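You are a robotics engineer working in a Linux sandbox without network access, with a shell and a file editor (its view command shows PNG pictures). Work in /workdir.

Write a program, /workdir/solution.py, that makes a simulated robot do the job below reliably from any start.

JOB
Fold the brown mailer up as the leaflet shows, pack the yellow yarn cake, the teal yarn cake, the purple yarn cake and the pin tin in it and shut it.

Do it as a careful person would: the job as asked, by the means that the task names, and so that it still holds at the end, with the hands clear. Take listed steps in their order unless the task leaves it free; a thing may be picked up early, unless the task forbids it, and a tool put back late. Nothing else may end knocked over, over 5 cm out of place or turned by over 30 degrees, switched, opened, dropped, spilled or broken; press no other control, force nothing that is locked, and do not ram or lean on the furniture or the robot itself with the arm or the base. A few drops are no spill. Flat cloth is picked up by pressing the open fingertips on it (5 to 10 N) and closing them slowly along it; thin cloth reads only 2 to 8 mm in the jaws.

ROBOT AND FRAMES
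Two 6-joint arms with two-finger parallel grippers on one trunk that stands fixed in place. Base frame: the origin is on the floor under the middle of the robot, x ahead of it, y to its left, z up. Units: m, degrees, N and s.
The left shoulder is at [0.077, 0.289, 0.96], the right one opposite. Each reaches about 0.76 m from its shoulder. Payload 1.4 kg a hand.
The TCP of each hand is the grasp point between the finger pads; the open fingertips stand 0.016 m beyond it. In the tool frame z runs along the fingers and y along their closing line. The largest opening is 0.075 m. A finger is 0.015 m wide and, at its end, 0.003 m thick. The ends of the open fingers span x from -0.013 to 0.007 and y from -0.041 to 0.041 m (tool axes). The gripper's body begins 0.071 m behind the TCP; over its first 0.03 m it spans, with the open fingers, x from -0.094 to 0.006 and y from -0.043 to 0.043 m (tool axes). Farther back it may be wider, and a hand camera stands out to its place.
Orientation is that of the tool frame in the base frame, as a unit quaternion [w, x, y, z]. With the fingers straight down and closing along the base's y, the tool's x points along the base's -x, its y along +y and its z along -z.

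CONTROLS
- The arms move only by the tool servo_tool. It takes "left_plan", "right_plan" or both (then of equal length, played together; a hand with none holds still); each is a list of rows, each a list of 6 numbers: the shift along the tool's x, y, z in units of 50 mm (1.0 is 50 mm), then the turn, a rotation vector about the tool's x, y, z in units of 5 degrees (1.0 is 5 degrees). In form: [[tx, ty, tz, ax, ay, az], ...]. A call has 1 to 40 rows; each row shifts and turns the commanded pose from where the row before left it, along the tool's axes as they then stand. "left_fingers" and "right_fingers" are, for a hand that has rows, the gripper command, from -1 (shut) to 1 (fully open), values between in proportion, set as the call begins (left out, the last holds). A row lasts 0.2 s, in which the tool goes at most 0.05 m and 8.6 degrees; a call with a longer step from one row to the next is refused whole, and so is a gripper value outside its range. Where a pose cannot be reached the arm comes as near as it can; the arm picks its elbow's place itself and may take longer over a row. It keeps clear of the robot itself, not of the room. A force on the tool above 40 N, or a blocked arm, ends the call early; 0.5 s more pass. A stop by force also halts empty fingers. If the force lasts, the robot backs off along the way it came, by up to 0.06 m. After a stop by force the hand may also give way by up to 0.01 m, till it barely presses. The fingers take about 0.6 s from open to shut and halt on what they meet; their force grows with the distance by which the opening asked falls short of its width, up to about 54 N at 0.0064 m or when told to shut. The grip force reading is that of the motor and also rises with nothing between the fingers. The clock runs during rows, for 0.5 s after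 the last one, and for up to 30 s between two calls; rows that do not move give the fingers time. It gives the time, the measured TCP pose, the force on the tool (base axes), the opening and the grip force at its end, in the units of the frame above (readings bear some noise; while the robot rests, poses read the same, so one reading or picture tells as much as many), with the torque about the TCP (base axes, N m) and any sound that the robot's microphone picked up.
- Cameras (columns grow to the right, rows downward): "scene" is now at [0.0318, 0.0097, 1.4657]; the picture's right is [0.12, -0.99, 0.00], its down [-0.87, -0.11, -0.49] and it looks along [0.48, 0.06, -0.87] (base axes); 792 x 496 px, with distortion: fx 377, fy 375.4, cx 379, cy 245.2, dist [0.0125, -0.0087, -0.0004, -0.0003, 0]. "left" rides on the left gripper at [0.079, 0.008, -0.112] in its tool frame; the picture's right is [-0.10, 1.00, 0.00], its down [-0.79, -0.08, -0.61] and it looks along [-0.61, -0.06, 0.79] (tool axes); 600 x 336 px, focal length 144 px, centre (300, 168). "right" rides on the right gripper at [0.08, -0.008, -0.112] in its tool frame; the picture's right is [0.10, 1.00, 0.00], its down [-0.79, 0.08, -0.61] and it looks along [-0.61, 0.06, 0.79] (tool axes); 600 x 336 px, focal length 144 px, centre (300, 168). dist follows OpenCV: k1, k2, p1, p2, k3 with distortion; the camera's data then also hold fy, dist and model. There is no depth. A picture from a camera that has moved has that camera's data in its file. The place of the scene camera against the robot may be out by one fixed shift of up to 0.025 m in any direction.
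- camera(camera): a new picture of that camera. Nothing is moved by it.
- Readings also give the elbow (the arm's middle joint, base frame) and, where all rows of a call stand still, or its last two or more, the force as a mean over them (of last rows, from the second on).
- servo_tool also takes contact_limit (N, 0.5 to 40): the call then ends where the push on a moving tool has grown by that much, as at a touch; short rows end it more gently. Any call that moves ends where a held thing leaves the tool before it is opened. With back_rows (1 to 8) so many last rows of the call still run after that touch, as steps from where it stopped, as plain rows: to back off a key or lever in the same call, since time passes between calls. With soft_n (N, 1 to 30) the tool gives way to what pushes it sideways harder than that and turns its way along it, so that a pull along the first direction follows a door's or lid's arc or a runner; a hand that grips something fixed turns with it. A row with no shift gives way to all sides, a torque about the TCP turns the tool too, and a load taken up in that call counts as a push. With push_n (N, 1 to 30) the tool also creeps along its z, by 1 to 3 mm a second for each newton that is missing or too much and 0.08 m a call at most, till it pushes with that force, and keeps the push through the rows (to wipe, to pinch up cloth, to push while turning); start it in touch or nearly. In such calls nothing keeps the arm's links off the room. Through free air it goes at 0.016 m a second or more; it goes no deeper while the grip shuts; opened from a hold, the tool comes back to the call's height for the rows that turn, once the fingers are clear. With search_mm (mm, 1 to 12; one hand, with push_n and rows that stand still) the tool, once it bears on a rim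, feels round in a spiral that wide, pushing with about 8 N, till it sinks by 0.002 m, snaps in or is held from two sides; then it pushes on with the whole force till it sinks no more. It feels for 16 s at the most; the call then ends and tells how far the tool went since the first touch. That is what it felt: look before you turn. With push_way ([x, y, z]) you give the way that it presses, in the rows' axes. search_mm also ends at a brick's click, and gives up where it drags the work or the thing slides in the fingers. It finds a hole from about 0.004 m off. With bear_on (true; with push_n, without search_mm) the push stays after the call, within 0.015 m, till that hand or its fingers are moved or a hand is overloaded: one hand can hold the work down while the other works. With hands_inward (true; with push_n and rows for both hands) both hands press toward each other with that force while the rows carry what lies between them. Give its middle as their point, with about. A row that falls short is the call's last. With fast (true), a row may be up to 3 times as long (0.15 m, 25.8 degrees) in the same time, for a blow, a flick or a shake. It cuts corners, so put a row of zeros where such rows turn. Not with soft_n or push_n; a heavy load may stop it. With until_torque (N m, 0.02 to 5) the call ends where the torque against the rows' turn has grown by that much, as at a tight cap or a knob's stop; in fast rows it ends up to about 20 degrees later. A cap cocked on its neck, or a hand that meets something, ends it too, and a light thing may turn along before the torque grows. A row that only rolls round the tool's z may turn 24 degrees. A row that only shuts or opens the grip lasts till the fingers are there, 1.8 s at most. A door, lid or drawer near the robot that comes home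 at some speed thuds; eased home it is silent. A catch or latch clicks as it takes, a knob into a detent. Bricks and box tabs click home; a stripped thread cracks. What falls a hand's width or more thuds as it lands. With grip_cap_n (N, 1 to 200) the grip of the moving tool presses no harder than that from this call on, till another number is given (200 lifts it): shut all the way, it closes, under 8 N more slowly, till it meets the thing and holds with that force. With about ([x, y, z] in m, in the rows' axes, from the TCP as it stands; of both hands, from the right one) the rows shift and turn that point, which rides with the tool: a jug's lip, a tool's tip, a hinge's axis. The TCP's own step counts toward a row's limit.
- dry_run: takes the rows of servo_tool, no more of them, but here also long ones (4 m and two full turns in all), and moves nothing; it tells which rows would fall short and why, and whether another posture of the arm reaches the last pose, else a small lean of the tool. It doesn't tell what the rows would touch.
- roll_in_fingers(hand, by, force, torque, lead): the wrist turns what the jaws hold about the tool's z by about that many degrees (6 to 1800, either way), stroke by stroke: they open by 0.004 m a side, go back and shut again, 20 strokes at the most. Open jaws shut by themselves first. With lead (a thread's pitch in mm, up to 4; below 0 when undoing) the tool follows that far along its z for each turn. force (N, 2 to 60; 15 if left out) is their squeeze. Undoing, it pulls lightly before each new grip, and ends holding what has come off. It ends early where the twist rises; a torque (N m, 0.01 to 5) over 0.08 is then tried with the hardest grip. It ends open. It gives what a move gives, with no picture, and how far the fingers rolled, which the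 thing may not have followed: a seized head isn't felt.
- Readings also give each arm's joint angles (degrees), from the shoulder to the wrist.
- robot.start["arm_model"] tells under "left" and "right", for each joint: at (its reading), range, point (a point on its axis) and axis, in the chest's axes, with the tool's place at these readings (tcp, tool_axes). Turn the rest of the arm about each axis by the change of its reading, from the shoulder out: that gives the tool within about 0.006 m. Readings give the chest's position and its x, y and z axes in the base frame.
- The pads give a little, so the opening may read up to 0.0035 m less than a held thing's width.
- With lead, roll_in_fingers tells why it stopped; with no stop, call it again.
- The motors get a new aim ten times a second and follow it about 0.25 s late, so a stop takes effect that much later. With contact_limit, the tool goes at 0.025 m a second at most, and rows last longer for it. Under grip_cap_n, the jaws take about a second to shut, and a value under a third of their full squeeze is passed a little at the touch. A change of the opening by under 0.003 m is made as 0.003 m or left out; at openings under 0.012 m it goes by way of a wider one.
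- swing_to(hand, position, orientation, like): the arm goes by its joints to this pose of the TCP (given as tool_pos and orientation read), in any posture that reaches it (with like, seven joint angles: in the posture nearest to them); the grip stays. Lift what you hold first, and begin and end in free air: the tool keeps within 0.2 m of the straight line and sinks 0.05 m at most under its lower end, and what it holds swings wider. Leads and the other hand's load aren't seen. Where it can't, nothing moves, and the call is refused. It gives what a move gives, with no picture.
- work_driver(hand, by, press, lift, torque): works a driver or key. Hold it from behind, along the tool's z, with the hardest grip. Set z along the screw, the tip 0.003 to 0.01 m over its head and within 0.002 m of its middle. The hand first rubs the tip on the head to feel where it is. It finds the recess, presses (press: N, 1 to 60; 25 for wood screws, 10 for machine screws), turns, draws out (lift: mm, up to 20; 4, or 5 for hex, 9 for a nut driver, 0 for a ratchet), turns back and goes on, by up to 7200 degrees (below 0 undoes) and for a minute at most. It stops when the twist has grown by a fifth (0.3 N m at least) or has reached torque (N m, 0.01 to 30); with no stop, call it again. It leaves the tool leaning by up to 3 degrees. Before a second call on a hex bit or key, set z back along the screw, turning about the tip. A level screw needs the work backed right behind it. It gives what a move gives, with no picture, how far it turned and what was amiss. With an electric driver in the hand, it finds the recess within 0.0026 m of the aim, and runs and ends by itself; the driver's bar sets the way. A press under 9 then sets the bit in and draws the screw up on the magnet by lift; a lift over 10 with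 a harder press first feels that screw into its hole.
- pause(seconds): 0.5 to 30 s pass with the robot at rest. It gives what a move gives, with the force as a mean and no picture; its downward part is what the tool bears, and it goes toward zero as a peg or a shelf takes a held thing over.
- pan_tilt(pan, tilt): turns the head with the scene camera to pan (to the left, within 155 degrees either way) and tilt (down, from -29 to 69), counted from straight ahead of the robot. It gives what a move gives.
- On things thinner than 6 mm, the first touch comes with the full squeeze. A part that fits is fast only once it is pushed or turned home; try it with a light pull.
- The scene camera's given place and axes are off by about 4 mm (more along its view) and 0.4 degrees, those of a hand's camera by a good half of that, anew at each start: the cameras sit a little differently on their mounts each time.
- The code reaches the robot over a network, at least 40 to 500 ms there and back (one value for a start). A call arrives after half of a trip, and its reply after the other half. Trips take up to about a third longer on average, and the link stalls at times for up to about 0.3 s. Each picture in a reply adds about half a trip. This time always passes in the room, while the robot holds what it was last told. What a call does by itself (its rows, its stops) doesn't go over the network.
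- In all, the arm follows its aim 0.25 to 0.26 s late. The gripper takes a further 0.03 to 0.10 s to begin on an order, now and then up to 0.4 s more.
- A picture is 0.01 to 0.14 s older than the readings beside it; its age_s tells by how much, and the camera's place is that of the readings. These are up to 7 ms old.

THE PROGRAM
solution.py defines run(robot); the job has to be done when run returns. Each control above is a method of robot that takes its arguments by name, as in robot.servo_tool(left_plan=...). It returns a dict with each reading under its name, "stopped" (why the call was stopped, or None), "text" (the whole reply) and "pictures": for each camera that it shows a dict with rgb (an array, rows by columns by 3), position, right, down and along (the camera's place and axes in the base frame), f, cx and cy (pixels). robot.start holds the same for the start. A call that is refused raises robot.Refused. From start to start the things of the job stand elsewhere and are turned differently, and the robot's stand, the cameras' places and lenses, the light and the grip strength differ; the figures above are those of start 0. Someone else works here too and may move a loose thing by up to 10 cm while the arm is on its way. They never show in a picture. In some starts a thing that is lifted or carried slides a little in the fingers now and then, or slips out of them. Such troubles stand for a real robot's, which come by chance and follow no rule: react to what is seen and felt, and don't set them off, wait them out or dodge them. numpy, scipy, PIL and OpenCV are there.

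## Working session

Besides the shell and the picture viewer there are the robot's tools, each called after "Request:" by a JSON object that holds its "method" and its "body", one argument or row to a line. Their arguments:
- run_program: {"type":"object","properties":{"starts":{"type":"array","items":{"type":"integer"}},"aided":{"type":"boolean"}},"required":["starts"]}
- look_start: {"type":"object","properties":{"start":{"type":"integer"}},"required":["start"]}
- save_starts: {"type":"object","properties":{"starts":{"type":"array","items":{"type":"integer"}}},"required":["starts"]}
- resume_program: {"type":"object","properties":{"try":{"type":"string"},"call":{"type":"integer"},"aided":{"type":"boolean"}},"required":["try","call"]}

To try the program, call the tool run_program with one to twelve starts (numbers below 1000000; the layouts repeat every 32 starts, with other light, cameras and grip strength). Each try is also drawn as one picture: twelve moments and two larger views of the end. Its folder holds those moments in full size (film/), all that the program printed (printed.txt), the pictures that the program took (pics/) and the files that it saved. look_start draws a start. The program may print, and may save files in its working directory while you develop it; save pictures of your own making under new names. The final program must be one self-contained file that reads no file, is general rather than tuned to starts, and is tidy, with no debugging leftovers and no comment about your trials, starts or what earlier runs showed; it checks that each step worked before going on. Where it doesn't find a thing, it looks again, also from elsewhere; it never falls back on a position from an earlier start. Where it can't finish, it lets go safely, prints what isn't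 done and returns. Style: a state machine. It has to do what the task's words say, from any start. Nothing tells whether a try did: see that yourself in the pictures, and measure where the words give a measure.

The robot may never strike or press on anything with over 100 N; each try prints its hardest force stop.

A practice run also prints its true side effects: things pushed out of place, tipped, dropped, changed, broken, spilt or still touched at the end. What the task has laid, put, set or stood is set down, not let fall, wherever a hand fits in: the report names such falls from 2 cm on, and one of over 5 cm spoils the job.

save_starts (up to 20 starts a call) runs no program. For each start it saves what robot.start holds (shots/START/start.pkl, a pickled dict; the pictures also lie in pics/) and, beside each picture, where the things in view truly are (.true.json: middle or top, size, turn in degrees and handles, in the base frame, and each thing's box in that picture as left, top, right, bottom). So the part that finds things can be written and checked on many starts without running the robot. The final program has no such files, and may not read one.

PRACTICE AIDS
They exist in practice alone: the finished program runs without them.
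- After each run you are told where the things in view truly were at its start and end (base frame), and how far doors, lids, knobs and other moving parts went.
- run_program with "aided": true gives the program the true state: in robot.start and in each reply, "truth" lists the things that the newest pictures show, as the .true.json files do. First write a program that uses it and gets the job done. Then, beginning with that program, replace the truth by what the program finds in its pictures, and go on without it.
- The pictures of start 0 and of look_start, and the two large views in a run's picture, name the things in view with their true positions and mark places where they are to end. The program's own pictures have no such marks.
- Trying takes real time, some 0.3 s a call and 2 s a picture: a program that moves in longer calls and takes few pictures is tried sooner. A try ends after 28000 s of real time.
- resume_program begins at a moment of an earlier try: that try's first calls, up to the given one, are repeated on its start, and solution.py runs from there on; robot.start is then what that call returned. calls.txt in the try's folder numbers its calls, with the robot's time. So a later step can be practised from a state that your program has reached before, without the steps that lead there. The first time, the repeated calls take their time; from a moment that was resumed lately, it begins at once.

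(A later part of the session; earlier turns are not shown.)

```bash
cd /workdir; cat src/f_fold.py src/g_pack.py
```

```text
# ---------------------------------------------------------------- folding the tray

STOP = 140  # a crease that is held here for some seconds springs back to about square
STIFF = {"front": 3.1, "back": 3.1, "lid": 2.8, "tuck": 2.6, "ear": 0.8, "wing": 1.1}  # N mm for a degree


def spring(stiffness, angle, rest=0):
    """The torque (N mm) with which a crease resists at this angle: it yields beyond some ten degrees."""
    return stiffness * max(0, min(angle - rest, 0.42 * angle + 6))


def bend(angles, name, angle, x, y, axes, rest=0, extra=0, opening=0, finger=None):
    """The aim at which a fingertip, on the outside of a panel at (x, y), holds its crease at this angle."""
    frame, shift = panel_frames({**angles, name: angle})[name]
    _, point, axis, _ = PANELS[name]
    radius = np.linalg.norm(np.cross(vec(x, y, CARD / 2) - point, axis))
    force = spring(STIFF[name.split()[-1]], angle, rest) / radius + extra
    return *touching(frame @ vec(x, y, 0) + shift, -frame[:, 2], axes, opening, finger), force * frame[:, 2]


def check_crease(rig, name, least, *guesses):
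    """Look how far a crease stays folded; it has to be at least so far."""
    angle = look(rig, *({name: guess} for guess in guesses))[name]
    if angle < least:
        raise Failure(f"the {name} stands at {angle:.0f} degrees only")


def look_held(rig, held):
    """Find the mailer while a hand holds these creases at these angles; they spring back afterwards."""
    shape = dict(rig.shape)
    look(rig, held, spread=2)
    rig.shape = shape


def pry(rig, hand, crease, length, axes, tilt):
    """Raise a flap a little: one finger presses on it next to its crease, the other bears on its edge and levers it up.

    Tells whether the edge stayed in the fingers to the end.
    """
    outward, span, wide, press = sided(hand, 0, 1, 0), length - 5, length + 10, 18
    level, corner = -132 / length, UP * (CARD / 2 + 6.5 * abs(axes[2, 0]))
    closing = axes[:, 1] * np.sign(axes[:, 1] @ outward)

    def aim(height, angle, down=0, share=0):
        lever = rx(SIDE[hand] * angle)
        arm = lever @ (corner + outward * 3.5 + closing * span / 2)
        torque = np.cross(arm, down * UP) * share
        return crease + UP * (CARD / 2 + height) + arm, lever @ axes, np.r_[-down * UP, torque]

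    work(rig, hand, aim(35, level), wide, step=30, grip_cap_n=200)
    work(rig, hand, aim(6, level), step=8)
    rig.settle([hand], 1, 3)
    work(rig, hand, [aim(0, level, 4), aim(0, level, 7), aim(0, level, press, 0.4)], step=3, least=2)
    work(rig, hand, aim(0, level, press, 0.4), span - 1.5, hold=3, steady=True)
    work(rig, hand, aim(0, level + 2, press, 1), least=3, hold=0, steady=True)
    work(rig, hand, aim(0, tilt, press, 1), step=8, hold=15, steady=True)
    held = rig.reading[hand + "_finger_force"] > 3
    work(rig, hand, aim(3, tilt), wide, least=4)
    lift_off(rig, hand)
    park(rig, hand)
    return held


def pry_flap(rig, hand, flap, rest):
    """Lift a flap's edge off the table till it rests at about this angle, so that a finger gets under it later."""
    name, lean = f"{hand} {flap}", np.interp(SIDE[hand] * rig.belief["box"][1], (-100, -30), (20, 0))
    crease, length, lean, tilt = {"wing": ((168, 87.2), 43.8, 32, 32), "inner": ((0, 158.1), 50.4, lean, 42)}[flap]
    if rig.shape.get(name, 0) > rest - 5:
        return
    if pry(rig, hand, sided(hand, *crease, 0), length, stance(hand, lean), tilt):
        look(rig, {name: rest}, spread=2.5)
    else:
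        check_crease(rig, name, rest - 5, 5, 25, 55)


SCOOP = stance("right", 62, 75, -15)


def scoop_lid(rig):
    """Run the right hand's lower finger along the table, under the lifted wing and on under the lid."""
    def under(x, y, z):
        return touching(vec(x, y, z), UP, SCOOP, 72, -UP)

    work(rig, "right", under(150, -165, 40), 72, step=30)
    work(rig, "right", under(150, -143, 0.5), step=10)
    work(rig, "right", [under(150, -110, 0.5), (*under(148, -64, 4), vec(0, 1.5, 0))], step=6)


def lift_front(rig):
    """Pin the front wall flat and tilt all the rest of the blank up by its lid, which bends the crease between them."""
    def tilted(angle, y=-64):
        hinge = PANELS["front"][1]
        point = hinge + ry(-angle) @ (on_panel({"back": angle / 3, "lid": angle / 10}, "lid", 146, y, 0) - hinge)
        normal = ry(-1.43 * angle) @ UP
        return *touching(point, -normal, ry(-min(0.7 * angle, 40)) @ SCOOP, 72, -UP), 0.6 * normal

    hold_down(rig, "left", -78, 40, stance("left", 25, 75, 90))
    scoop_lid(rig)
    work(rig, "right", [tilted(angle) for angle in (10, 25, 40, 55)], step=10, hold=15)
    work(rig, "right", [tilted(angle)[:2] for angle in (40, 25, 8)] + [tilted(4, -165)[:2]], step=12)
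    lift_off(rig, "right")
    lift_off(rig, "left")
    park(rig, *HANDS)
    check_crease(rig, "front", 15, 25, 0)


def raise_back(rig):
    """Scoop the lid up by its wing, which raises the back wall, and then crease that wall from behind."""
    hand = "right"

    def lifted(angle, radius, y=64):
        return bend({}, "back", angle, 54 + radius, -y, ry(-min(0.5 * angle, 40)) @ SCOOP, opening=72, finger=-UP)

    def pushed(angle, radius=46, y=68, toward=90, extra=0):
        return bend({}, "back", angle, 54 + radius, -y, stance(hand, 52, toward, toward - 90), 50, extra)

    rest = rig.belief.angles()["back"]
    hold_down(rig, "left", -25, 30, stance("left", 42, 0, 90))
    if rest < 30:
        scoop_lid(rig)
        rising = (10, 92), (25, 85), (40, 78), (57, 70), (75, 65), (90, 62), (105, 62)
        follow(rig, hand, [lifted(*stage) for stage in rising])
        rig.reading = rig.robot.pause(seconds=1.5)
        work(rig, hand, [lifted(75, 65), lifted(50, 70)[:2], lifted(35, 80)[:2], lifted(35, 80, 150)[:2]], step=12)
    else:
        work(rig, hand, above(pushed(6, 95, 190, 80), 50), 0, step=30)
    work(rig, hand, pushed(6, 95, 160, 80), 0, step=12)
    work(rig, hand, [pushed(6, 95, toward=80), pushed(30, 65), pushed(55, 52)] +
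         [pushed(angle) for angle in (75, 90, 105, 120, STOP)], step=10)
    work(rig, hand, pushed(STOP, extra=3), least=3, hold=30)
    work(rig, hand, [pushed(120), pushed(100)[:2], pushed(65)[:2], pushed(55, 60, 170)[:2]], step=12)
    lift_off(rig, hand)
    lift_off(rig, "left")
    park(rig, *HANDS)
    check_crease(rig, "back", 62, 75, 50, 25, 0)


def raise_front(rig):
    """Get one of the open fingers behind the front wall's lifted edge and press the wall over to its stop."""
    hand, opening, slant, rest = "right", 50, 14, rig.belief.angles()["front"]

    def pushed(angle, extra=0):
        axes = ry(-slant) @ stance(hand, 45, 90, 90)
        corner = on_panel({"front": angle}, "front", -106.5, -38, 0) - ry(max(angle - 90, -slant)) @ UP * 11
        force = (spring(STIFF["front"], angle, rest) / 45 + extra) * ry(angle) @ UP
        return corner - 6.5 * axes[:, 0] + ry(-slant)[:, 0] * opening / 2, axes, force

    place, axes, _ = pushed(max(rest - 8, 15))
    outside = place - vec(12, 0, 0), axes
    work(rig, hand, above(outside, 50), opening, step=30)
    hold_down(rig, "left", 10, 25, stance("left", 45, 90, 90))
    work(rig, hand, outside, step=10)
    follow(rig, hand, [pushed(angle) for angle in np.linspace(max(rest - 8, 15), STOP, 10)])
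    work(rig, hand, pushed(STOP, extra=8.5), least=3, hold=50)
    work(rig, hand, [pushed(120), pushed(100)[:2], pushed(66)[:2]], step=12)
    lift_off(rig, hand)
    lift_off(rig, "left")
    park(rig, *HANDS)
    check_crease(rig, "front", 62, 80, 50, 25)
    rig.shape["front"] = 76  # seen edge-on from the head, it shows no more than that it has passed the check


def hold_front(rig, hand):
    """Pinch the front wall and press it on the table: that holds the mailer and keeps the wall upright."""
    grip = front_grip(hand, rig.belief.angles()["front"])
    pinch(rig, hand, above(grip, 55), grip, 28, 20)
    work(rig, hand, (*front_grip(hand, 87), -8 * UP), least=3)
    look_held(rig, {"front": 87})


EAR_STANCES = {"front": (vec(38, 55, 90), vec(48, 100, 90)), "back": (vec(22, 62, -83), vec(31, 60, -74))}
EAR_APPROACHES = {"front": [(-10, 36, 38)], "back": [(12, 40, 40), (12, 32, 6), (8, 8, 2)]}
EAR_PATH = ((-26, 18), (0, 18), (30, 18), (60, 18), (90, 18), (112, 18), (STOP, 17), (115, 16), (95, 16), (62, 16))


def push_flap(rig, hand, approach, aims, seconds, closely=False):
    """Fold a small flap over with the shut fingertips and hold it there for some seconds.

    The approach counts from the first aim; the last three aims let the flap spring back.
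    """
    way = [(aims[0][0] + sided(hand, *offset), aims[0][1]) for offset in approach]
    work(rig, hand, way[0], 0, step=25, hold=1)
    work(rig, hand, way[1:] + aims[:1], step=12, hold=0)
    for stretch in aims[1:-3] if closely else [aims[1:-3]]:
        work(rig, hand, stretch, step=8, hold=0)
        if closely:
            rig.settle([hand], 3, 3)
    rig.reading = rig.robot.pause(seconds=seconds)
    work(rig, hand, aims[-3:], step=8)
    lift_off(rig, hand)


def fold_ears(rig, hand):
    """Fold both ears of one side in while the other hand holds the front wall."""
    hold_front(rig, OTHER[hand])
    for wall, way in (("back", 1), ("front", -1)):
        first, last = EAR_STANCES[wall]
        aims = [bend(rig.belief.angles(), f"{hand} {wall} ear", angle, way * (54 + height),
                     SIDE[hand] * np.interp(angle, (100, STOP), (129, 133)),
                     stance(hand, *first + (last - first) * np.clip(angle / 90, 0, 1)),
                     rest=0 if i < 7 else 80, extra=wall == "front" and angle == STOP)
                for i, (angle, height) in enumerate(EAR_PATH)]
        push_flap(rig, hand, EAR_APPROACHES[wall], aims, 5)
    park(rig, hand)
    let_go(rig, OTHER[hand])
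    rig.shape.update({"back": min(rig.shape["back"], 72), hand + " front ear": 90})
    check_crease(rig, hand + " back ear", 60, 82, 40, 0)


def rolled(hand, outer, roll):
    """The creases of a side: the outer wall's, and the two at its top, which share the roll."""
    rim = np.interp(roll, (25, 90), (0, 35))
    return {hand + " outer": outer, hand + " rim": rim, hand + " inner": roll - rim}


def side_aim(hand, outer, roll, radius, tilt, lean, opening, finger, force=0.8):
    """The aim at which one fingertip holds the side so far rolled up, bearing on its inner wall."""
    frame, shift = panel_frames(rolled(hand, outer, roll))[hand + " inner"]
    axes = rx(-SIDE[hand] * tilt) @ stance(hand, lean)
    place = frame @ sided(hand, 0, 158.1 + radius, 0) + shift
    return *touching(place, -frame[:, 2], axes, opening, sided(hand, 0, finger, 0)), force * frame[:, 2]


def raise_side(rig, hand, most):
    """Scoop a side up until its outer wall stands; it sinks back about half way."""
    def under(y, z):
        return touching(sided(hand, 0, y, z), UP, rx(-SIDE[hand] * 62) @ stance(hand, 18), 60, -UP)

    rising = (10, 22, 18), (25, 28, 18), (45, 36, 20), (68, 46, 24), (most, 56, 28)
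    hold_front(rig, OTHER[hand])
    work(rig, hand, under(228, 40), 60, step=30)
    work(rig, hand, under(222, 1.5), step=10)
    work(rig, hand, under(190, 1.5), step=6)
    work(rig, hand, [side_aim(hand, outer, roll, 30, 62, lean, 60, 1) for outer, roll, lean in rising], step=8, hold=20)
    work(rig, hand, [side_aim(hand, outer, roll, 30, 62, 28, 60, 1, 0) for outer, roll in ((68, 46), (50, 38), (30, 30))],
         step=10)
    lift_off(rig, hand)
    park(rig, hand)
    let_go(rig, OTHER[hand])
    rig.shape[hand + " inner"] = 20
    check_crease(rig, hand + " outer", 32, 47, 20, 0)


def ear_grip(hand, back, ear=90):
    """The pose in which the fingers pinch a folded back ear."""
    name = hand + " back ear"
    frame, shift = panel_frames({"back": back, name: ear})[name]
    square = panel_frames({"back": 90, name: 90})[name][0]
    return frame @ sided(hand, 84, 123, CARD / 2) + shift, frame @ square.T @ stance(hand, 48)


def hold_back_ear(rig, hand):
    """Pinch a back ear, which lets the hand hold the mailer down and draw the back wall upright."""
    angles = rig.belief.angles()
    grip = ear_grip(hand, angles["back"], angles[hand + " back ear"])
    pinch(rig, hand, above(grip, 60), grip, 30, 20)
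    work(rig, hand, (*ear_grip(hand, 78), -7 * UP), least=3)
    look_held(rig, {"back": 78, hand + " back ear": 90})


def hold_side(rig, hand):
    """Pinch a finished side wall and press it on the table."""
    grip = sided(hand, -7, 94.8, 41), stance(hand, 57)
    pinch(rig, hand, (grip[0] + vec(-8, 0, 80), grip[1]), grip, 30, 15, 10)
    work(rig, hand, (*grip, -7 * UP), least=3)
    look(rig)


ROLL = [  # the outer wall's angle, the roll, the hand's tilt and lean, its opening
    [(40, 24, 50, 36, 48), (57, 24, 48, 38, 48), (75, 28, 42, 40, 48), (88, 45, 36, 42, 48), (89, 70, 30, 42, 48),
     (90, 92, 22, 42, 48), (90, 108, 15, 42, 48)],
    [(90, 130, 8, 42, 40)], [(90, 148, 3, 42, 31)]]
TWISTS = (10, 1000), (17, 1500), (24, 1800), (32, 2000)  # the pinch's turn, and its torque (N mm)


def twist_aim(hand, twist, down, torque):
    """The aim of a pinch on the doubled side wall that is turned inwards by this angle.

    The outer pad bears on the wall's top while the inner fingertip drags the inner wall down.
    """
    sine, cosine, thick = np.sin(twist * RAD), np.cos(twist * RAD), 9.8
    axes = rx(SIDE[hand] * twist) @ stance(hand, 38)
    depth = (22 + thick * sine) / cosine
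    opening = thick * cosine + depth * sine
    place = sided(hand, 0, 99.7 - thick, 57.6 - depth) + sided(hand, 0, cosine, sine) * opening / 2
    return place, axes, vec(0, 0, -down, SIDE[hand] * torque, 0, 0)


def roll_side(rig, hand, first):
    """Roll an inner wall over the ears, pinch the doubled wall and twist it till the tabs click into the floor.

    A second grip and twist then drives them all the way in.
    """
    holder, clicks = OTHER[hand], rig.clicks
    (hold_back_ear if first else hold_side)(rig, holder)
    start = side_aim(hand, 25, 24, 37, 50, 36, 48, -1)[:2]
    work(rig, hand, above(start, 60), 48, step=30)
    work(rig, hand, start, step=15)
    for stage in ROLL:
        work(rig, hand, [side_aim(hand, outer, roll, 37, tilt, lean, opening, -1, 2 if 40 < roll < 120 else 1)
                         for outer, roll, tilt, lean, opening in stage], stage[-1][4], step=8, hold=3)
        if first and stage is ROLL[0]:
            work(rig, holder, (*ear_grip(holder, 89), -7 * UP), least=3)
    for grip in range(3):
        if grip > 1 and rig.clicks > clicks:
            break
        work(rig, hand, twist_aim(hand, 5, 2, 0), 22, least=4, hold=3, grip_cap_n=200)
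        work(rig, hand, twist_aim(hand, 5, 6, 400), 0, hold=8)
        if not grip:
            let_go(rig, holder)
        work(rig, hand, [twist_aim(hand, twist, 12, torque) for twist, torque in TWISTS], least=3, hold=8 if grip else 25)
        work(rig, hand, twist_aim(hand, 26, 6, 600), 0, least=4, hold=3, grip_cap_n=15)
        work(rig, hand, twist_aim(hand, 10, 2, 0), 0, least=4, hold=1)
    work(rig, hand, twist_aim(hand, 5, 0, 0), 34, least=3, hold=1, grip_cap_n=200)
    lift_off(rig, hand)
    park(rig, hand)
    square = {"front", "back", *(f"{hand} {name}" for name in ("front ear", "back ear", "outer", "rim", "inner"))}
    angles = look(rig, dict.fromkeys(square - rig.locked, 90), rolled(hand, 60, 100), rolled(hand, 48, 24), spread=6)
    if rig.clicks == clicks or angles[hand + " outer"] < 78:
        raise Failure(f"the tabs of the {hand} wall did not click into the floor")
    rig.locked |= square


# ---------------------------------------------------------------- packing

SLOTS = [(20, 57), (-3, 19), (20, -19), (-3, -57)]  # a zigzag that leaves room for the wings and the tuck flap


def pack(rig):
    """Put the thing that stands farthest to the left, or lies astray in the tray, into the tray's next free place."""
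    site, slot = rig.site, SLOTS[len(rig.site.packed)]
    locate(rig, *set(THINGS) - set(site.packed))
    name = max(site.things, key=lambda name: (in_tray(rig, site.things[name]), site.things[name][1]))
    if not best_grip(rig, nearer_hand(site.things[name]), name, site.things[name]):
        put_aside(rig, name, lambda points: apart(points, rig.belief["box"], ROOMS[LOCKED]))
    hand, astray = nearer_hand(site.things[name]), in_tray(rig, site.things[name])
    grip = take(rig, hand, name)
    goal, short = (tray_grip(rig, hand, name, (slot[0], slot[1] - gap)) for gap in (0, 5 * bool(site.packed)))
    entry = placed(rig, around(sided(hand, -25, 205, 0), name, stance(hand, LEAN, 90, 90)))[0][:2]
    way = [above(grip, 40)] if astray else low_way(rig, entry) + [(entry[0] + UP * 72, goal[1])]
    haul(rig, way + [above(short, 64)], step=20)
    rig.settle([hand], 1.5, 2)
    haul(rig, above(short, 3), step=8, hold=0)
    set_down(rig, goal, 7)
    rig.move({hand: (rig.goal[hand][0] + sided(hand, -30, 40, 40), goal[1])}, step=20, hold=0)
    park(rig, hand)
    del site.things[name]
    look(rig)
    foot = find_thing(rig.seen, rig.belief, site, name, rig.belief["box"], (130, 160))
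    if foot is not None and np.linalg.norm(np.ravel(seen_from(rig.belief["box"], [foot])) - slot) > 12:
        site.things[name] = foot
        raise Failure(f"the {name} did not come to stand in its place")
    site.packed.append(name)
```

```bash
cd /workdir; cat src/h_lid.py src/i_run.py
```

```text
# ---------------------------------------------------------------- the lid

TRAY = {"front": 90, "back": 90, **{f"{hand} {name}": 90 for hand in HANDS
                                    for name in ("front ear", "back ear", "outer", "rim", "inner")}}
WING_PATH = (-20, 0, 30, 60, 90, 120, 157, 120, 95, 62)
STRADDLE = 36  # the opening in which the fingers keep the tuck flap folded under the lid


def tuck_aim(hand, lid, tuck, tilt, opening, finger, rest, radius=33, lean=38):
    """The aim at which the front (-1) or rear (1) fingertip holds the tuck flap, pushing towards the lid's hinge."""
    corner = on_panel({**TRAY, "lid": lid, "tuck": tuck}, "tuck", 211.5 + radius, 0, 0)
    axes = ry(-tilt) @ stance(hand, lean, 90, 90)
    place = corner + 6.5 * axes[:, 0] * np.sign(axes[2, 0]) - ry(-tilt)[:, 0] * finger * opening / 2
    push = spring(STIFF["tuck"], tuck, rest) / (radius * np.sin(max(tuck, 40) * RAD)) * unit(vec(54, 0, 54.6) - corner)
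    return place + sided(hand, 0, 10, 0), axes, push + ry(-lid) @ vec(-spring(STIFF["lid"], lid) / 100, 0, 0)


def tuck_pinch(hand, lid, tuck):
    return tuck_aim(hand, lid, tuck, min(lid + tuck, 72), CARD, 1, 0, 24, 46)[:2]


def pinch_tuck(rig, hand):
    angles = rig.belief.angles()
    grip = tuck_pinch(hand, angles["back"] + angles["lid"] - 90, angles["tuck"])
    pinch(rig, hand, above(grip, 50), grip, 40, 200)


def fold_wing(rig, hand):
    """Fold a wing of the upright lid forward while the other hand holds the lid by its tuck flap."""
    holder = OTHER[hand]
    pinch_tuck(rig, holder)
    work(rig, holder, (*tuck_pinch(holder, 0, 0), -6 * UP), least=3)
    first, last = vec(56, 88, 0), vec(53, 55, -35)
    aims = [bend(TRAY, hand + " wing", angle, 170, SIDE[hand] * 119,
                 stance(hand, *first + (last - first) * np.clip(angle / 90, 0, 1)), rest=0 if i < 7 else 80)
            for i, angle in enumerate(WING_PATH)]
    push_flap(rig, hand, [(4, 40, 0)], aims, 9, closely=True)
    park(rig, hand)
    let_go(rig, holder)
    check_crease(rig, hand + " wing", 86, 91, 60, 20)


def crease_tuck(rig, hand):
    """Turn the pinched flap as far as the wrist goes and lean the lid back under it; then set the lid upright again."""
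    def folding(lid, tuck):
        pull = spring(STIFF["tuck"], tuck) + spring(STIFF["lid"], -lid)
        return *tuck_pinch(hand, lid, tuck), ry(-lid) @ vec(pull / 104, 0, -2)

    hold_side(rig, OTHER[hand])
    pinch_tuck(rig, hand)
    work(rig, hand, [folding(*stage) for stage in ((0, 30), (0, 55), (-8, 78), (-24, 96), (-40, 112))], step=10, hold=25)
    work(rig, hand, [tuck_pinch(hand, *stage) for stage in ((-20, 80), (0, 62), (12, 58), (24, 48))], step=10, hold=8)
    work(rig, hand, tuck_pinch(hand, 4, 60), step=10)
    place, axes = rig.goal[hand]
    rig.move({hand: (place, axes)}, {hand: 30}, hold=3)
    rig.move({hand: [(place - axes[:, 2] * 50, axes), (place - axes[:, 2] * 50 + UP * 45, axes)]}, step=15)
    park(rig, hand)
    let_go(rig, OTHER[hand])
    tuck = look_from_side(rig, *({"lid": 0, "tuck": tuck} for tuck in (62, 35, 5)))["tuck"]
    if tuck < 50:
        raise Failure(f"the tuck flap stands at {tuck:.0f} degrees only")


def lid_aim(hand, lid, tilt, opening, force):
    """The aim at which the rear fingertip presses the lid down."""
    corner = on_panel({**TRAY, "lid": lid}, "lid", 178, SIDE[hand] * 10, 0)
    axes = ry(-tilt) @ stance(hand, 38, 90, 90)
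    return corner + 6.5 * axes[:, 0] * np.sign(axes[2, 0]) - ry(-tilt)[:, 0] * opening / 2, axes, -force * UP


def lid_angle(rig):
    """Look how far the lid is down."""
    guesses = ({"lid": lid, "tuck": tuck} for lid, tuck in ((90, 90), (68, 103), (45, 68), (22, 68), (2, 64)))
    return look_from_side(rig, *guesses)["lid"]


def press_lid(rig, hand, opening):
    """Press on the lid, harder if it sticks, until it is down; hold it there to set its crease."""
    for force in (8, 14, 20):
        work(rig, hand, lid_aim(hand, 91, -6, opening, force), least=3)
        rig.reading = rig.robot.pause(seconds=7)
        if rig.miss(hand)[2] > -2:
            break
    work(rig, hand, lid_aim(hand, 90, -6, opening, 0), least=3)
    lift_off(rig, hand)
    park(rig, hand)


def lower_lid(rig, hand, start):
    """Bring the straddled lid down step by step, pressing harder while its wings rub on the walls."""
    push = 1.5
    for lid in (*np.linspace(start, 73, 7)[1:], 73, 73, 73):
        work(rig, hand, (*tuck_aim(hand, lid, 118, lid - 28, STRADDLE, -1, 62)[:2], -push * UP), step=8, least=2, hold=0)
        lag = -rig.miss(hand)[2]
        push = np.clip(push + (lag - 2) / 3, 1.5, 9)
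        if lid == 73 and lag < 5:
            break
    if lag > 10:
        raise Failure("the lid does not go down")


def tuck_in(rig, hand):
    """Roll the tuck flap under between the fingers, lower it behind the front wall and let it spring against it."""
    rest = lid_angle(rig)
    if rest > 55 and rig.shape["tuck"] > 84:
        return
    if rest > 32:
        raise Failure("the lid hangs too low for the fingers to roll its tuck flap under")
    upright = rest < 12
    if upright:
        arrange(rig, LOCKED)
        hold_side(rig, OTHER[hand])
    first = tuck_aim(hand, rest, 50, rest - 10, 46, -1, 62)
    work(rig, hand, above(first, 60), 46, step=30)
    work(rig, hand, first, step=8)
    rig.settle([hand], 1, 3)
    for lid, tuck, tilt in ((6, 65, -12), (7, 80, -14), (7, 97, -17), (8, 114, -20)):
        work(rig, hand, tuck_aim(hand, rest + lid, tuck, rest + tilt, 46, -1, 62), step=6)
    last = tuck_aim(hand, rest + 9, 116, rest - 20, STRADDLE, -1, 62)
    work(rig, hand, last, STRADDLE, hold=3)
    work(rig, hand, (*last[:2], -UP), least=3)
    if upright:
        let_go(rig, OTHER[hand])
    lower_lid(rig, hand, rest + 10)
    for lid, tilt, opening in ((79, 36, STRADDLE), (82, 20, 37), (84, 0, 39), (88, -6, 54)):
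        work(rig, hand, lid_aim(hand, lid, tilt, opening, 6), opening, step=8)
    press_lid(rig, hand, 54)
    if lid_angle(rig) < 55 or rig.shape["tuck"] < 84:
        raise Failure("the tuck flap did not go in behind the front wall")


def shut_lid(rig, hand):
    """Press the lid again if it still stands proud of the walls."""
    if rig.shape["lid"] < 85:
        touch = lid_aim(hand, rig.shape["lid"], -6, 0, 0)
        work(rig, hand, above(touch, 40), 0, step=30)
        work(rig, hand, touch, step=8)
        press_lid(rig, hand, 0)
        if lid_angle(rig) < 85:
            raise Failure(f"the lid stands at {rig.shape['lid']:.0f} degrees only")


# ---------------------------------------------------------------- the state machine

STATES = {  # for each state: the stage whose work place it needs, its action and the action's arguments
    "find the blank": (None, survey),
    "gauge the arms": (None, calibrate),
    "gauge the arms at the work place": (FLAT, calibrate),
    "lift the lid's edge": (FLAT, pry_flap, "right", "wing", 15),
    "lift the right edge": (FLAT, pry_flap, "right", "inner", 19),
    "lift the left edge": (FLAT, pry_flap, "left", "inner", 19),
    "lift the front edge": (FLAT, lift_front),
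    "raise the back wall": (FLAT, raise_back),
    "raise the front wall": (RAISED, raise_front),
    "fold the right ears in": (RAISED, fold_ears, "right"),
    "fold the left ears in": (RAISED, fold_ears, "left"),
    "raise the left wall": (RAISED, raise_side, "left", 76),
    "raise the right wall": (RAISED, raise_side, "right", 88),
    "roll the right wall over": (RAISED, roll_side, "right", True),
    "roll the left wall over": (LOCKED, roll_side, "left", False),
    **{f"pack the {count} thing": (LOCKED, pack) for count in ("first", "second", "third", "fourth")},
    "fold the left wing": (LOCKED, fold_wing, "left"),
    "fold the right wing": (LOCKED, fold_wing, "right"),
    "fold the tuck flap": (LOCKED, crease_tuck, "left"),
    "tuck the lid in": (None, tuck_in, "left"),
    "press the lid shut": (None, shut_lid, "left"),
}
TRIES = 4


def withdraw(rig):
    """Put down what is carried, take all push off, let go and park both hands."""
    if rig.carried and holds(rig, rig.carried[0]):
        hand, _, grip = rig.carried
        rig.goal[hand] = rig.tip(hand)
        haul(rig, [above(rig.tip(hand), 15), above(grip, max(40, rig.tip(hand)[0][2] - grip[0][2]))], step=15)
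        set_down(rig, grip)
    rig.carried = None
    for hand in HANDS:
        if np.linalg.norm(rig.tip(hand)[0] - parking(hand)[0]) > 30:
            rig.goal[hand] = rig.tip(hand)
            let_go(rig, hand, min(75, rig.width(hand) + 20))


def play(rig, todo):
    """Go through the states in order; one that fails is entered again once the hands are clear."""
    failures = 0
    while todo and failures < TRIES:
        stage, action, *arguments = STATES[todo[0]]
        try:
            if failures:
                withdraw(rig)
            if stage is not None:
                arrange(rig, stage)
            action(rig, *arguments)
            todo, failures = todo[1:], 0
        except (Failure, rig.robot.Refused) as trouble:
            print(f"Could not {todo[0]}: {trouble}")
            failures += 1
    if todo:
        try:
            withdraw(rig)
        except (Failure, rig.robot.Refused) as trouble:
            print(f"Could not take the hands away: {trouble}")
        print("Not done: " + "; ".join(todo))
    else:
        print("The mailer is folded, packed and shut.")


def run(robot):
    play(Rig(robot), list(STATES))
```

```bash
cd /workdir; cat src/e_table.py
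```

```text
# ---------------------------------------------------------------- the table and what stands on it

# Areas in the box frame (x from, x to, y from, y to) for each stage of the mailer: its own, and with what
# the hands need low down.
FLAT, RAISED, LOCKED = STAGES = range(3)
TRAY_AREA = [(-107, 107, -144, 144), (-54, 54, -212, 212)]
BLANK_AREA = TRAY_AREA + [(107, 205, -131, 131), (107, 258, -85, 85)]
AREAS = BLANK_AREA, TRAY_AREA, [(-56, 56, -102, 180)]
ROOMS = (BLANK_AREA + [(-10, 35, -228, 228), (107, 230, -283, 0), (-125, -107, -64, 37)],
         TRAY_AREA + [(-68, 91, -315, 315), (-191, -107, -117, 0), (54, 190, -195, 195)],
         [(-68, 75, -260, 315), (-195, -54, -120, -70)])
TOLERANCES = (7, 9, 3), (10, 18, 5), (6, 15, 4)
HANDY = vec(390, -20, 0)   # the mailer's place (x, y, yaw) at which both hands reach all of it best
PIVOT = vec(45, 0, 0)      # the point of the blank about which it turns in the least room
TRUNK = vec(155, 880)      # the robot's own body reaches so far forward and so high
HULL = vec(*[(x, y, z) for x in (-94, 7) for y in (-47, 47) for z in (-71, -111)],
           *[(102, y, z) for y in (-22, 22) for z in (-125, -153)],
           *[(x, y, -190) for x in (-86, -2) for y in (-42, 42)])  # corners of the hand, from the fingertips


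def seen_from(places, points):
    """Points of the table in the box frame, for each of these places of the mailer."""
    places, points = np.reshape(places, (-1, 1, 3)), np.asarray(points)
    local = (points[..., 0] - places[..., 0] + 1j * (points[..., 1] - places[..., 1])) * np.exp(-1j * RAD * places[..., 2])
    return local.real, local.imag


def apart(points, places, areas):
    """How far each point is from the nearest of the areas, with the mailer at any of the places (below 0: inside)."""
    x, y = seen_from(places, points)
    beyond = np.array([(np.maximum(x0 - x, x - x1), np.maximum(y0 - y, y - y1)) for x0, x1, y0, y1 in areas])
    return (np.linalg.norm(np.maximum(beyond, 0), axis=1) + np.minimum(beyond.max(1), 0)).min((0, 1))


class Site:
    """The table's edges, the leaflet that leans back on its stand, and where the things to be packed stand."""

    def __init__(self, table, edges, leaflet):
        self.table = table
        self.front, self.right = edges
        self.corner, self.axes = leaflet[0], rz(leaflet[1])
        self.things = {}
        self.packed = []
        self.places = self.work_place(FLAT), self.work_place(RAISED), HANDY + (13, 0, 0)

    def inland(self, points):
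        return np.minimum(points[..., 0] - self.front, points[..., 1] - self.right)

    def off_leaflet(self, points):
        depth, width, height = np.moveaxis((points - self.corner) @ self.axes, -1, 0)
        return np.maximum((0.7 * height - depth) / 1.22, -width)

    def stand(self):
        """Points along the two sides of the leaflet's stand that face the work."""
        steps = np.arange(0, 300, 20)[:, None]
        return self.corner + np.r_[steps * self.axes[:, 1], steps[:10] * self.axes[:, 0]]

    def others(self, name=None):
        return np.array([foot for other, foot in self.things.items() if other != name] + [vec(0, 0, 0)])

    def headroom(self, pose):
        """How far the hand keeps from the leaflet and the robot's body."""
        hull = pose[0] + HULL @ pose[1].T
        return min(self.off_leaflet(np.r_[hull, [pose[0]]]).min(), (hull[:, ::2] - TRUNK).max(1).min() - 20)

    def work_place(self, stage):
        """The handiest place for the mailer at which it, and the left hand behind it, keep off the leaflet."""
        xs, ys = (range(350, 436, 5), range(-130, -19, 5)) if stage == FLAT else (range(380, 401, 2), [HANDY[1]])
        areas, borne = (BLANK_AREA, 103) if stage == FLAT else (TRAY_AREA + [(0, 80, 0, 300)], 66)

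        def cost(place):
            crowding = max(0, 12 - apart(self.stand(), place, areas).min()) + max(0, self.front + borne - place[0])
            return np.abs(place - HANDY) @ (1, 0.7, 0) + 20 * crowding

        return min((vec(x, y, 0) for x in xs for y in ys), key=cost)

    def route(self, start, goal, areas):
        """One or two legs, each a row of places, that lead the mailer round the leaflet to its goal."""
        first, last = (vec(x, y, wrap(yaw)) + rz(yaw) @ PIVOT for x, y, yaw in (start, goal))
        trunk = vec(*[(TRUNK[0] + 15, y) for y in range(-450, 300, 30)])
        gap = min(11, apart(self.stand(), [start, goal], areas).min()) - 3

        def legs(*bends):
            ways = [np.linspace(a, b, 9) for a, b in zip((first, *bends), (*bends, last))]
            return [way - [rz(yaw) @ PIVOT for yaw in way[:, 2]] for way in ways]

        def cost(route):
            places = np.concatenate(route)
            return (np.linalg.norm(np.diff(places, axis=0) * (1, 1, 2), axis=1).sum() + 40 * len(route)
                    + 40 * max(0, gap - apart(self.stand(), places, areas).min())
                    + 3 * max(0, -apart(trunk, places[2:], areas).min())
                    + 60 * np.sum(apart(self.others(), places, areas) < RADIUS + 8))

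        return min([legs()] + [legs(vec(x, y, yaw)) for x in range(360, 481, 20) for y in range(-220, 61, 20)
                               for yaw in np.linspace(first[2], last[2], 5)], key=cost)


# ---------------------------------------------------------------- carrying things

LEAN = 25  # a thing is held with the hand leaning so far, as it has to lean over the tray's wall


def around(foot, name, axes, up=UP):
    """The pose in which the fingers' ends lie along the upper part of a round thing that stands at foot."""
    return foot + up * max(THINGS[name][0] - 9, 13) + axes[:, 2] * 8, axes


def in_tray(rig, foot):
    return "left rim" in rig.locked and apart([foot], rig.belief["box"], [(-45, 45, -80, 80)])[0] < 0


def tray_grip(rig, hand, name, slot):
    """The grip on a thing at this place of the tray: the hand keeps off the lid by tipping what is near it."""
    tip = ry(np.interp(slot[0], (-20, -3, 20), (0, -10, -18)))
    foot = vec(*slot, CARD + RADIUS * abs(tip[2, 0]))
    return placed(rig, around(foot, name, tip @ stance(hand, LEAN, 90, 90), tip[:, 2]))[0][:2]


def best_grip(rig, hand, name, foot, lean=LEAN):
    """The grip on a thing at this place that keeps clear of its neighbours, the leaflet and the robot, or None."""
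    def merit(toward):
        place, axes = grip = around(foot, name, stance(hand, lean, toward, toward))
        fingers = place + vec(*[(x, y, z) for x, z in ((0, 0), (-25, -22), (-45, -45)) for y in (-38, 38)]) @ axes.T
        offsets = fingers[:, None] - rig.site.others(name)
        neighbours = np.maximum(np.linalg.norm(offsets[..., :2], axis=-1) - RADIUS - 7, offsets[..., 2] - 30).min()
        return min(neighbours, rig.site.headroom(grip), rig.site.headroom(above(grip, 60)), 15) - 0.03 * abs(toward - 50)

    if in_tray(rig, foot):
        return tray_grip(rig, hand, name, np.ravel(seen_from(rig.belief["box"], [foot])))
    for toward in sorted(range(-60, 151, 15), key=merit, reverse=True):
        grip = around(foot, name, stance(hand, lean, toward, toward))
        if merit(toward) > -2 and reaches(rig, hand, [grip, above(grip, 60)]):
            return grip
    return None


def nearer_hand(foot):
    return "left" if foot[1] > 0 else "right"


def free_spot(rig, hand, name, room, lean):
    """The nearest place out of the way at which this hand can set a thing down and pack it from later, or None."""
    site, source = rig.site, rig.site.things[name]
    spots = vec(*[(x, y, site.table) for x in range(240, 641, 10) for y in range(-480, 501, 10)])
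    spots = spots[(site.inland(spots) > 30) & (site.off_leaflet(spots) > 45) & (room(spots) > RADIUS + 14)
                  & (np.linalg.norm(spots[:, None] - site.others(name), axis=-1).min(1) > 70)
                  & (SIDE[hand] * spots[:, 1] > 0)]
    order = np.argsort(np.linalg.norm(spots - source, axis=1) + np.abs(spots[:, 0] - 400) / 3 - 3 * np.minimum(room(spots), 55))
    for spot in spots[order[:60]]:
        if all(best_grip(rig, hand, name, spot, angle) for angle in {lean, LEAN}):
            return spot
    return None


def locate(rig, *names):
    """Find these things anywhere on the table: with the head camera, and failing that with the hands' cameras."""
    missing = set(names)
    for view in itertools.chain(glances(rig), overviews(rig)) if missing else ():
        for name in sorted(missing):
            foot = find_thing(view, rig.belief, rig.site, name)
            if foot is not None:
                rig.site.things[name] = foot
                missing.remove(name)
        if not missing:
            break
    if missing:
        raise Failure(f"the {min(missing)} is not to be seen")


def take(rig, hand, name, lean=LEAN):
    """Hover over a thing, see with the hand's camera that it is still there, and grip it."""
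    site = rig.site
    expected = site.things.pop(name)
    for height in (70, 55, 85, 70):
        grip = best_grip(rig, hand, name, expected, lean)
        if grip is None:
            raise Failure(f"the {hand} hand cannot get at the {name}")
        rig.move({hand: above(grip, height)}, {hand: 54 if in_tray(rig, expected) else 70}, step=30, hold=3, grip_cap_n=200)
        foot = find_thing(rig.view(hand), rig.belief, site, name, expected, (130, 130))
        if foot is not None and np.linalg.norm(foot - expected) < 12:
            break
        expected = expected if foot is None else foot
    else:
        raise Failure(f"the {name} was not where the hand went for it")
    grip = grip[0] + foot - expected, grip[1]
    rig.move({hand: [above(grip, 40), grip]}, step=10)
    rig.settle([hand], 1.5, 2)
    rig.move({hand: grip}, {hand: 0}, hold=8, grip_cap_n=6)
    if not holds(rig, hand):
        raise Failure(f"the fingers did not get hold of the {name}")
    site.things[name], rig.carried = foot, (hand, name, grip)
    return grip


def holds(rig, hand):
    return 22 < rig.width(hand) < 52


def haul(rig, path, **options):
    """Move the hand that carries a thing, and make sure that it still has it."""
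    hand, name, _ = rig.carried
    rig.move({hand: path}, **options)
    if not holds(rig, hand):
        raise Failure(f"the {name} slipped from the fingers")


def low_way(rig, goal):
    """Poses that take the carried thing to just above the goal, no higher than the things on the way call for."""
    _, name, grip = rig.carried
    line = np.linspace(grip[0], goal[0], 30)[:, None, :2]
    height = 10 if np.linalg.norm(line - rig.site.others(name)[:, :2], axis=-1).min() > 62 else 40
    return [above(grip, height), above(goal, height)]


def set_down(rig, pose, spare=18):
    """Lower the carried thing until it stands, open the fingers by so much and raise them."""
    hand = rig.carried[0]
    haul(rig, [above(pose, 2), (*pose, -0.8 * UP)], step=8, least=2)
    rig.carried = None
    rig.move({hand: pose}, {hand: rig.width(hand) + spare}, hold=3, grip_cap_n=200)
    rig.move({hand: above(pose, 60)}, step=15, hold=0)


def put_aside(rig, name, room):
    """Carry a thing out of the way; where its own side of the table has no room, pass it to the other hand."""
    site, hand = rig.site, nearer_hand(rig.site.things[name])
    for hand in (hand, OTHER[hand]):
        lean = next((lean for lean in (LEAN, 35, 45, 15) if best_grip(rig, hand, name, site.things[name], lean)), None)
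        if lean is not None:
            break
    else:
        raise Failure(f"neither hand can get at the {name}")
    spot = free_spot(rig, hand, name, room, lean)
    if spot is None:
        spot = passing_spot(rig, hand, name, lean)
    goal = best_grip(rig, hand, name, spot, lean)
    take(rig, hand, name, lean)
    haul(rig, low_way(rig, goal), step=20)
    set_down(rig, goal)
    site.things[name] = spot
    park(rig, hand)


def passing_spot(rig, hand, name, lean):
    """A place just over the table's middle, on the flat blank if need be, that both hands reach."""
    site = rig.site
    for x in (400, 340, 460):
        spot = sided(hand, x, -20, site.table)
        spot[2] += CARD * (apart([spot], rig.belief["box"], BLANK_AREA)[0] < RADIUS / 2)
        if (not rig.shape and np.linalg.norm(site.others(name) - spot, axis=1).min() > 70
                and best_grip(rig, hand, name, spot, lean) and best_grip(rig, OTHER[hand], name, spot)):
            return spot
    raise Failure(f"there is no room to put the {name} aside")


# ---------------------------------------------------------------- sliding the mailer

DRAG, GIVE = 2.3, 5  # the force (N) that slides the pressed card, and how far the fingers move before it does
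INNER_GRIPS = [(x, s * y) for x, y in ((0, 125), (80, 115), (0, 55), (160, 45), (235, 50)) for s in (1, -1)]
EDGE_GRIPS = [(x, s * y) for x, y in ((0, 180), (-80, 115), (165, 100)) for s in (1, -1)]


def pressing(rig, hand, grip, places, stances):
    """Poses in which the shut fingers ride on this point of the mailer through these places, or None."""
    points = [vec(x, y, rig.site.table + CARD) + rz(yaw) @ vec(*grip, 0) for x, y, yaw in places]
    for axes in stances if rig.site.inland(np.array(points)).min() > 10 else ():
        poses = [touching(point, UP, axes) for point in points]
        if min(map(rig.site.headroom, poses)) > 0 and reaches(rig, hand, [above(poses[0], 50), poses[-1], above(poses[-1], 50)]):
            return poses
    return None


def sliding_paths(rig, places):
    """For each hand a path on the mailer: far apart on the blank, and in front of the back wall once that stands."""
    options, walled = {}, rig.shape.get("back", 0) > 10
    for hand in HANDS:
        if walled:
            grips, stances = [(-5, SIDE[hand] * y) for y in (128, 108, 88)], [rz(places[0][2]) @ stance(hand, 33, 90, 90)]
        else:
            grips = INNER_GRIPS + ([] if rig.shape else EDGE_GRIPS)
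            stances = stance(hand, 15, 90), stance(hand, 25, 45), stance(hand, 35, 45)
        options[hand] = [path for grip in grips if (path := pressing(rig, hand, grip, places, stances))]

    def merit(pair):
        left, right = (np.array([pose[0] for pose in path]) for path in pair)
        awkward = sum(np.abs(path[:, 0] - 400).max() for path in (left, right)) + np.abs(left + right)[:, 1].max()
        return min(np.linalg.norm(left[0] - right[0]), 260) - awkward / 4 - 20 * max(0, 140 - (left - right)[:, 1].min())

    pairs = list(itertools.product(options["left"], options["right"]))
    if not pairs or not walled and merit(max(pairs, key=merit)) < 0:
        return None
    return dict(zip(HANDS, max(pairs, key=merit)))


def slide(rig, leg):
    """Press both hands on the mailer and take it along this leg, as far as they can follow it in one stroke."""
    for count in (9, 7, 5, 3):
        places = leg[:count:2]
        if (count == 3 or abs(places[-1][2] - places[0][2]) < 50) and (paths := sliding_paths(rig, places)):
            break
    else:
        raise Failure("the hands cannot get at the mailer to slide it")
    press, level = -8 * UP, vec(1, 1, 0)
    rig.move({hand: above(paths[hand][0], 50) for hand in HANDS}, dict.fromkeys(HANDS, 0), step=30, grip_cap_n=200)
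    rig.move({hand: [above(paths[hand][0], 1), (*paths[hand][0], press)] for hand in HANDS}, step=10, least=3, hold=1)
    landed, pull = {hand: rig.miss(hand) * level for hand in HANDS}, dict.fromkeys(HANDS, 0)
    for i in range(1, len(places)):
        aims = {}
        for hand in HANDS:
            way = paths[hand][i][0] - paths[hand][i - 1][0]
            way /= max(np.linalg.norm(way), 2)
            aims[hand] = paths[hand][i][0] + GIVE * way, paths[hand][i][1], press + DRAG * way + pull[hand]
        rig.move(aims, step=10, least=3, hold=1)
        pull = {hand: np.clip(pull[hand] + (rig.miss(hand) * level - landed[hand]) / 20, -2, 2) for hand in HANDS}
    rig.move({hand: [rig.tip(hand), above(rig.tip(hand), 70)] for hand in HANDS}, step=20, least=2, hold=0)
    park(rig, *HANDS)
    rig.belief.reset(WHERE["box"], places[-1], 1)


def front_grip(hand, angle):
    """The pose in which the fingers pinch the raised front wall."""
    return on_panel({"front": angle}, "front", -84, SIDE[hand] * 38), ry(angle - 90) @ stance(hand, 35, 90, 90)


def tow(rig, leg):
    """Pinch the raised front wall and lead the mailer along this leg."""
    for hand in HANDS[::1 if leg[0][1] > HANDY[1] else -1]:
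        place, axes = grip = front_grip(hand, rig.belief.angles()["front"])
        path = [(vec(x, y, rig.site.table) + rz(yaw) @ place, rz(yaw) @ axes) for x, y, yaw in leg]
        if reaches(rig, hand, [above(path[0], 55), *path[::4]]):
            break
    else:
        raise Failure("the hands cannot get at the mailer to move it")
    pinch(rig, hand, above(grip, 55), grip, 28, 20)
    rig.move({hand: path[1:]}, step=10)
    rig.settle([hand], 1.5, 3)
    let_go(rig, hand)
    rig.belief.reset(WHERE["box"], leg[-1], 1)


def arrange(rig, stage):
    """Get the mailer to its work place, with the things out of its way and out of the hands' way."""
    site, areas, goal = rig.site, AREAS[stage], rig.site.places[stage]
    tolerance = TOLERANCES[max(stage, bool(rig.shape))]
    for _ in range(16):
        look(rig)
        for name in site.things:
            foot = find_thing(rig.seen, rig.belief, site, name, site.things[name], (130, 130))
            site.things[name] = site.things[name] if foot is None else foot
        locate(rig, *set(THINGS) - set(site.things) - set(site.packed))
        place = rig.belief["box"] * (1, 1, 0) + (0, 0, wrap(rig.belief["box"][2]))
        legs = site.route(place, goal, areas) if np.any(np.abs(place - goal) > tolerance) else []
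        if len(legs) > 1 and np.all(np.abs(legs[0][-1] - place) < (12, 12, 4)):
            del legs[0]

        def room(points):
            return np.min([apart(points, np.concatenate([[place], *legs]), areas),
                           *(apart(points, site.places[later], ROOMS[later]) for later in STAGES[stage:])], axis=0)

        blocking = [name for name, foot in site.things.items() if room([foot])[0] < RADIUS + 5 and not in_tray(rig, foot)]
        if blocking:
            put_aside(rig, min(blocking, key=lambda name: room([site.things[name]])[0]), room)
        elif legs:
            (tow if rig.shape.get("front", 0) > 62 else slide)(rig, legs[0])
        else:
            return
    raise Failure("the mailer does not get to its work place")
```

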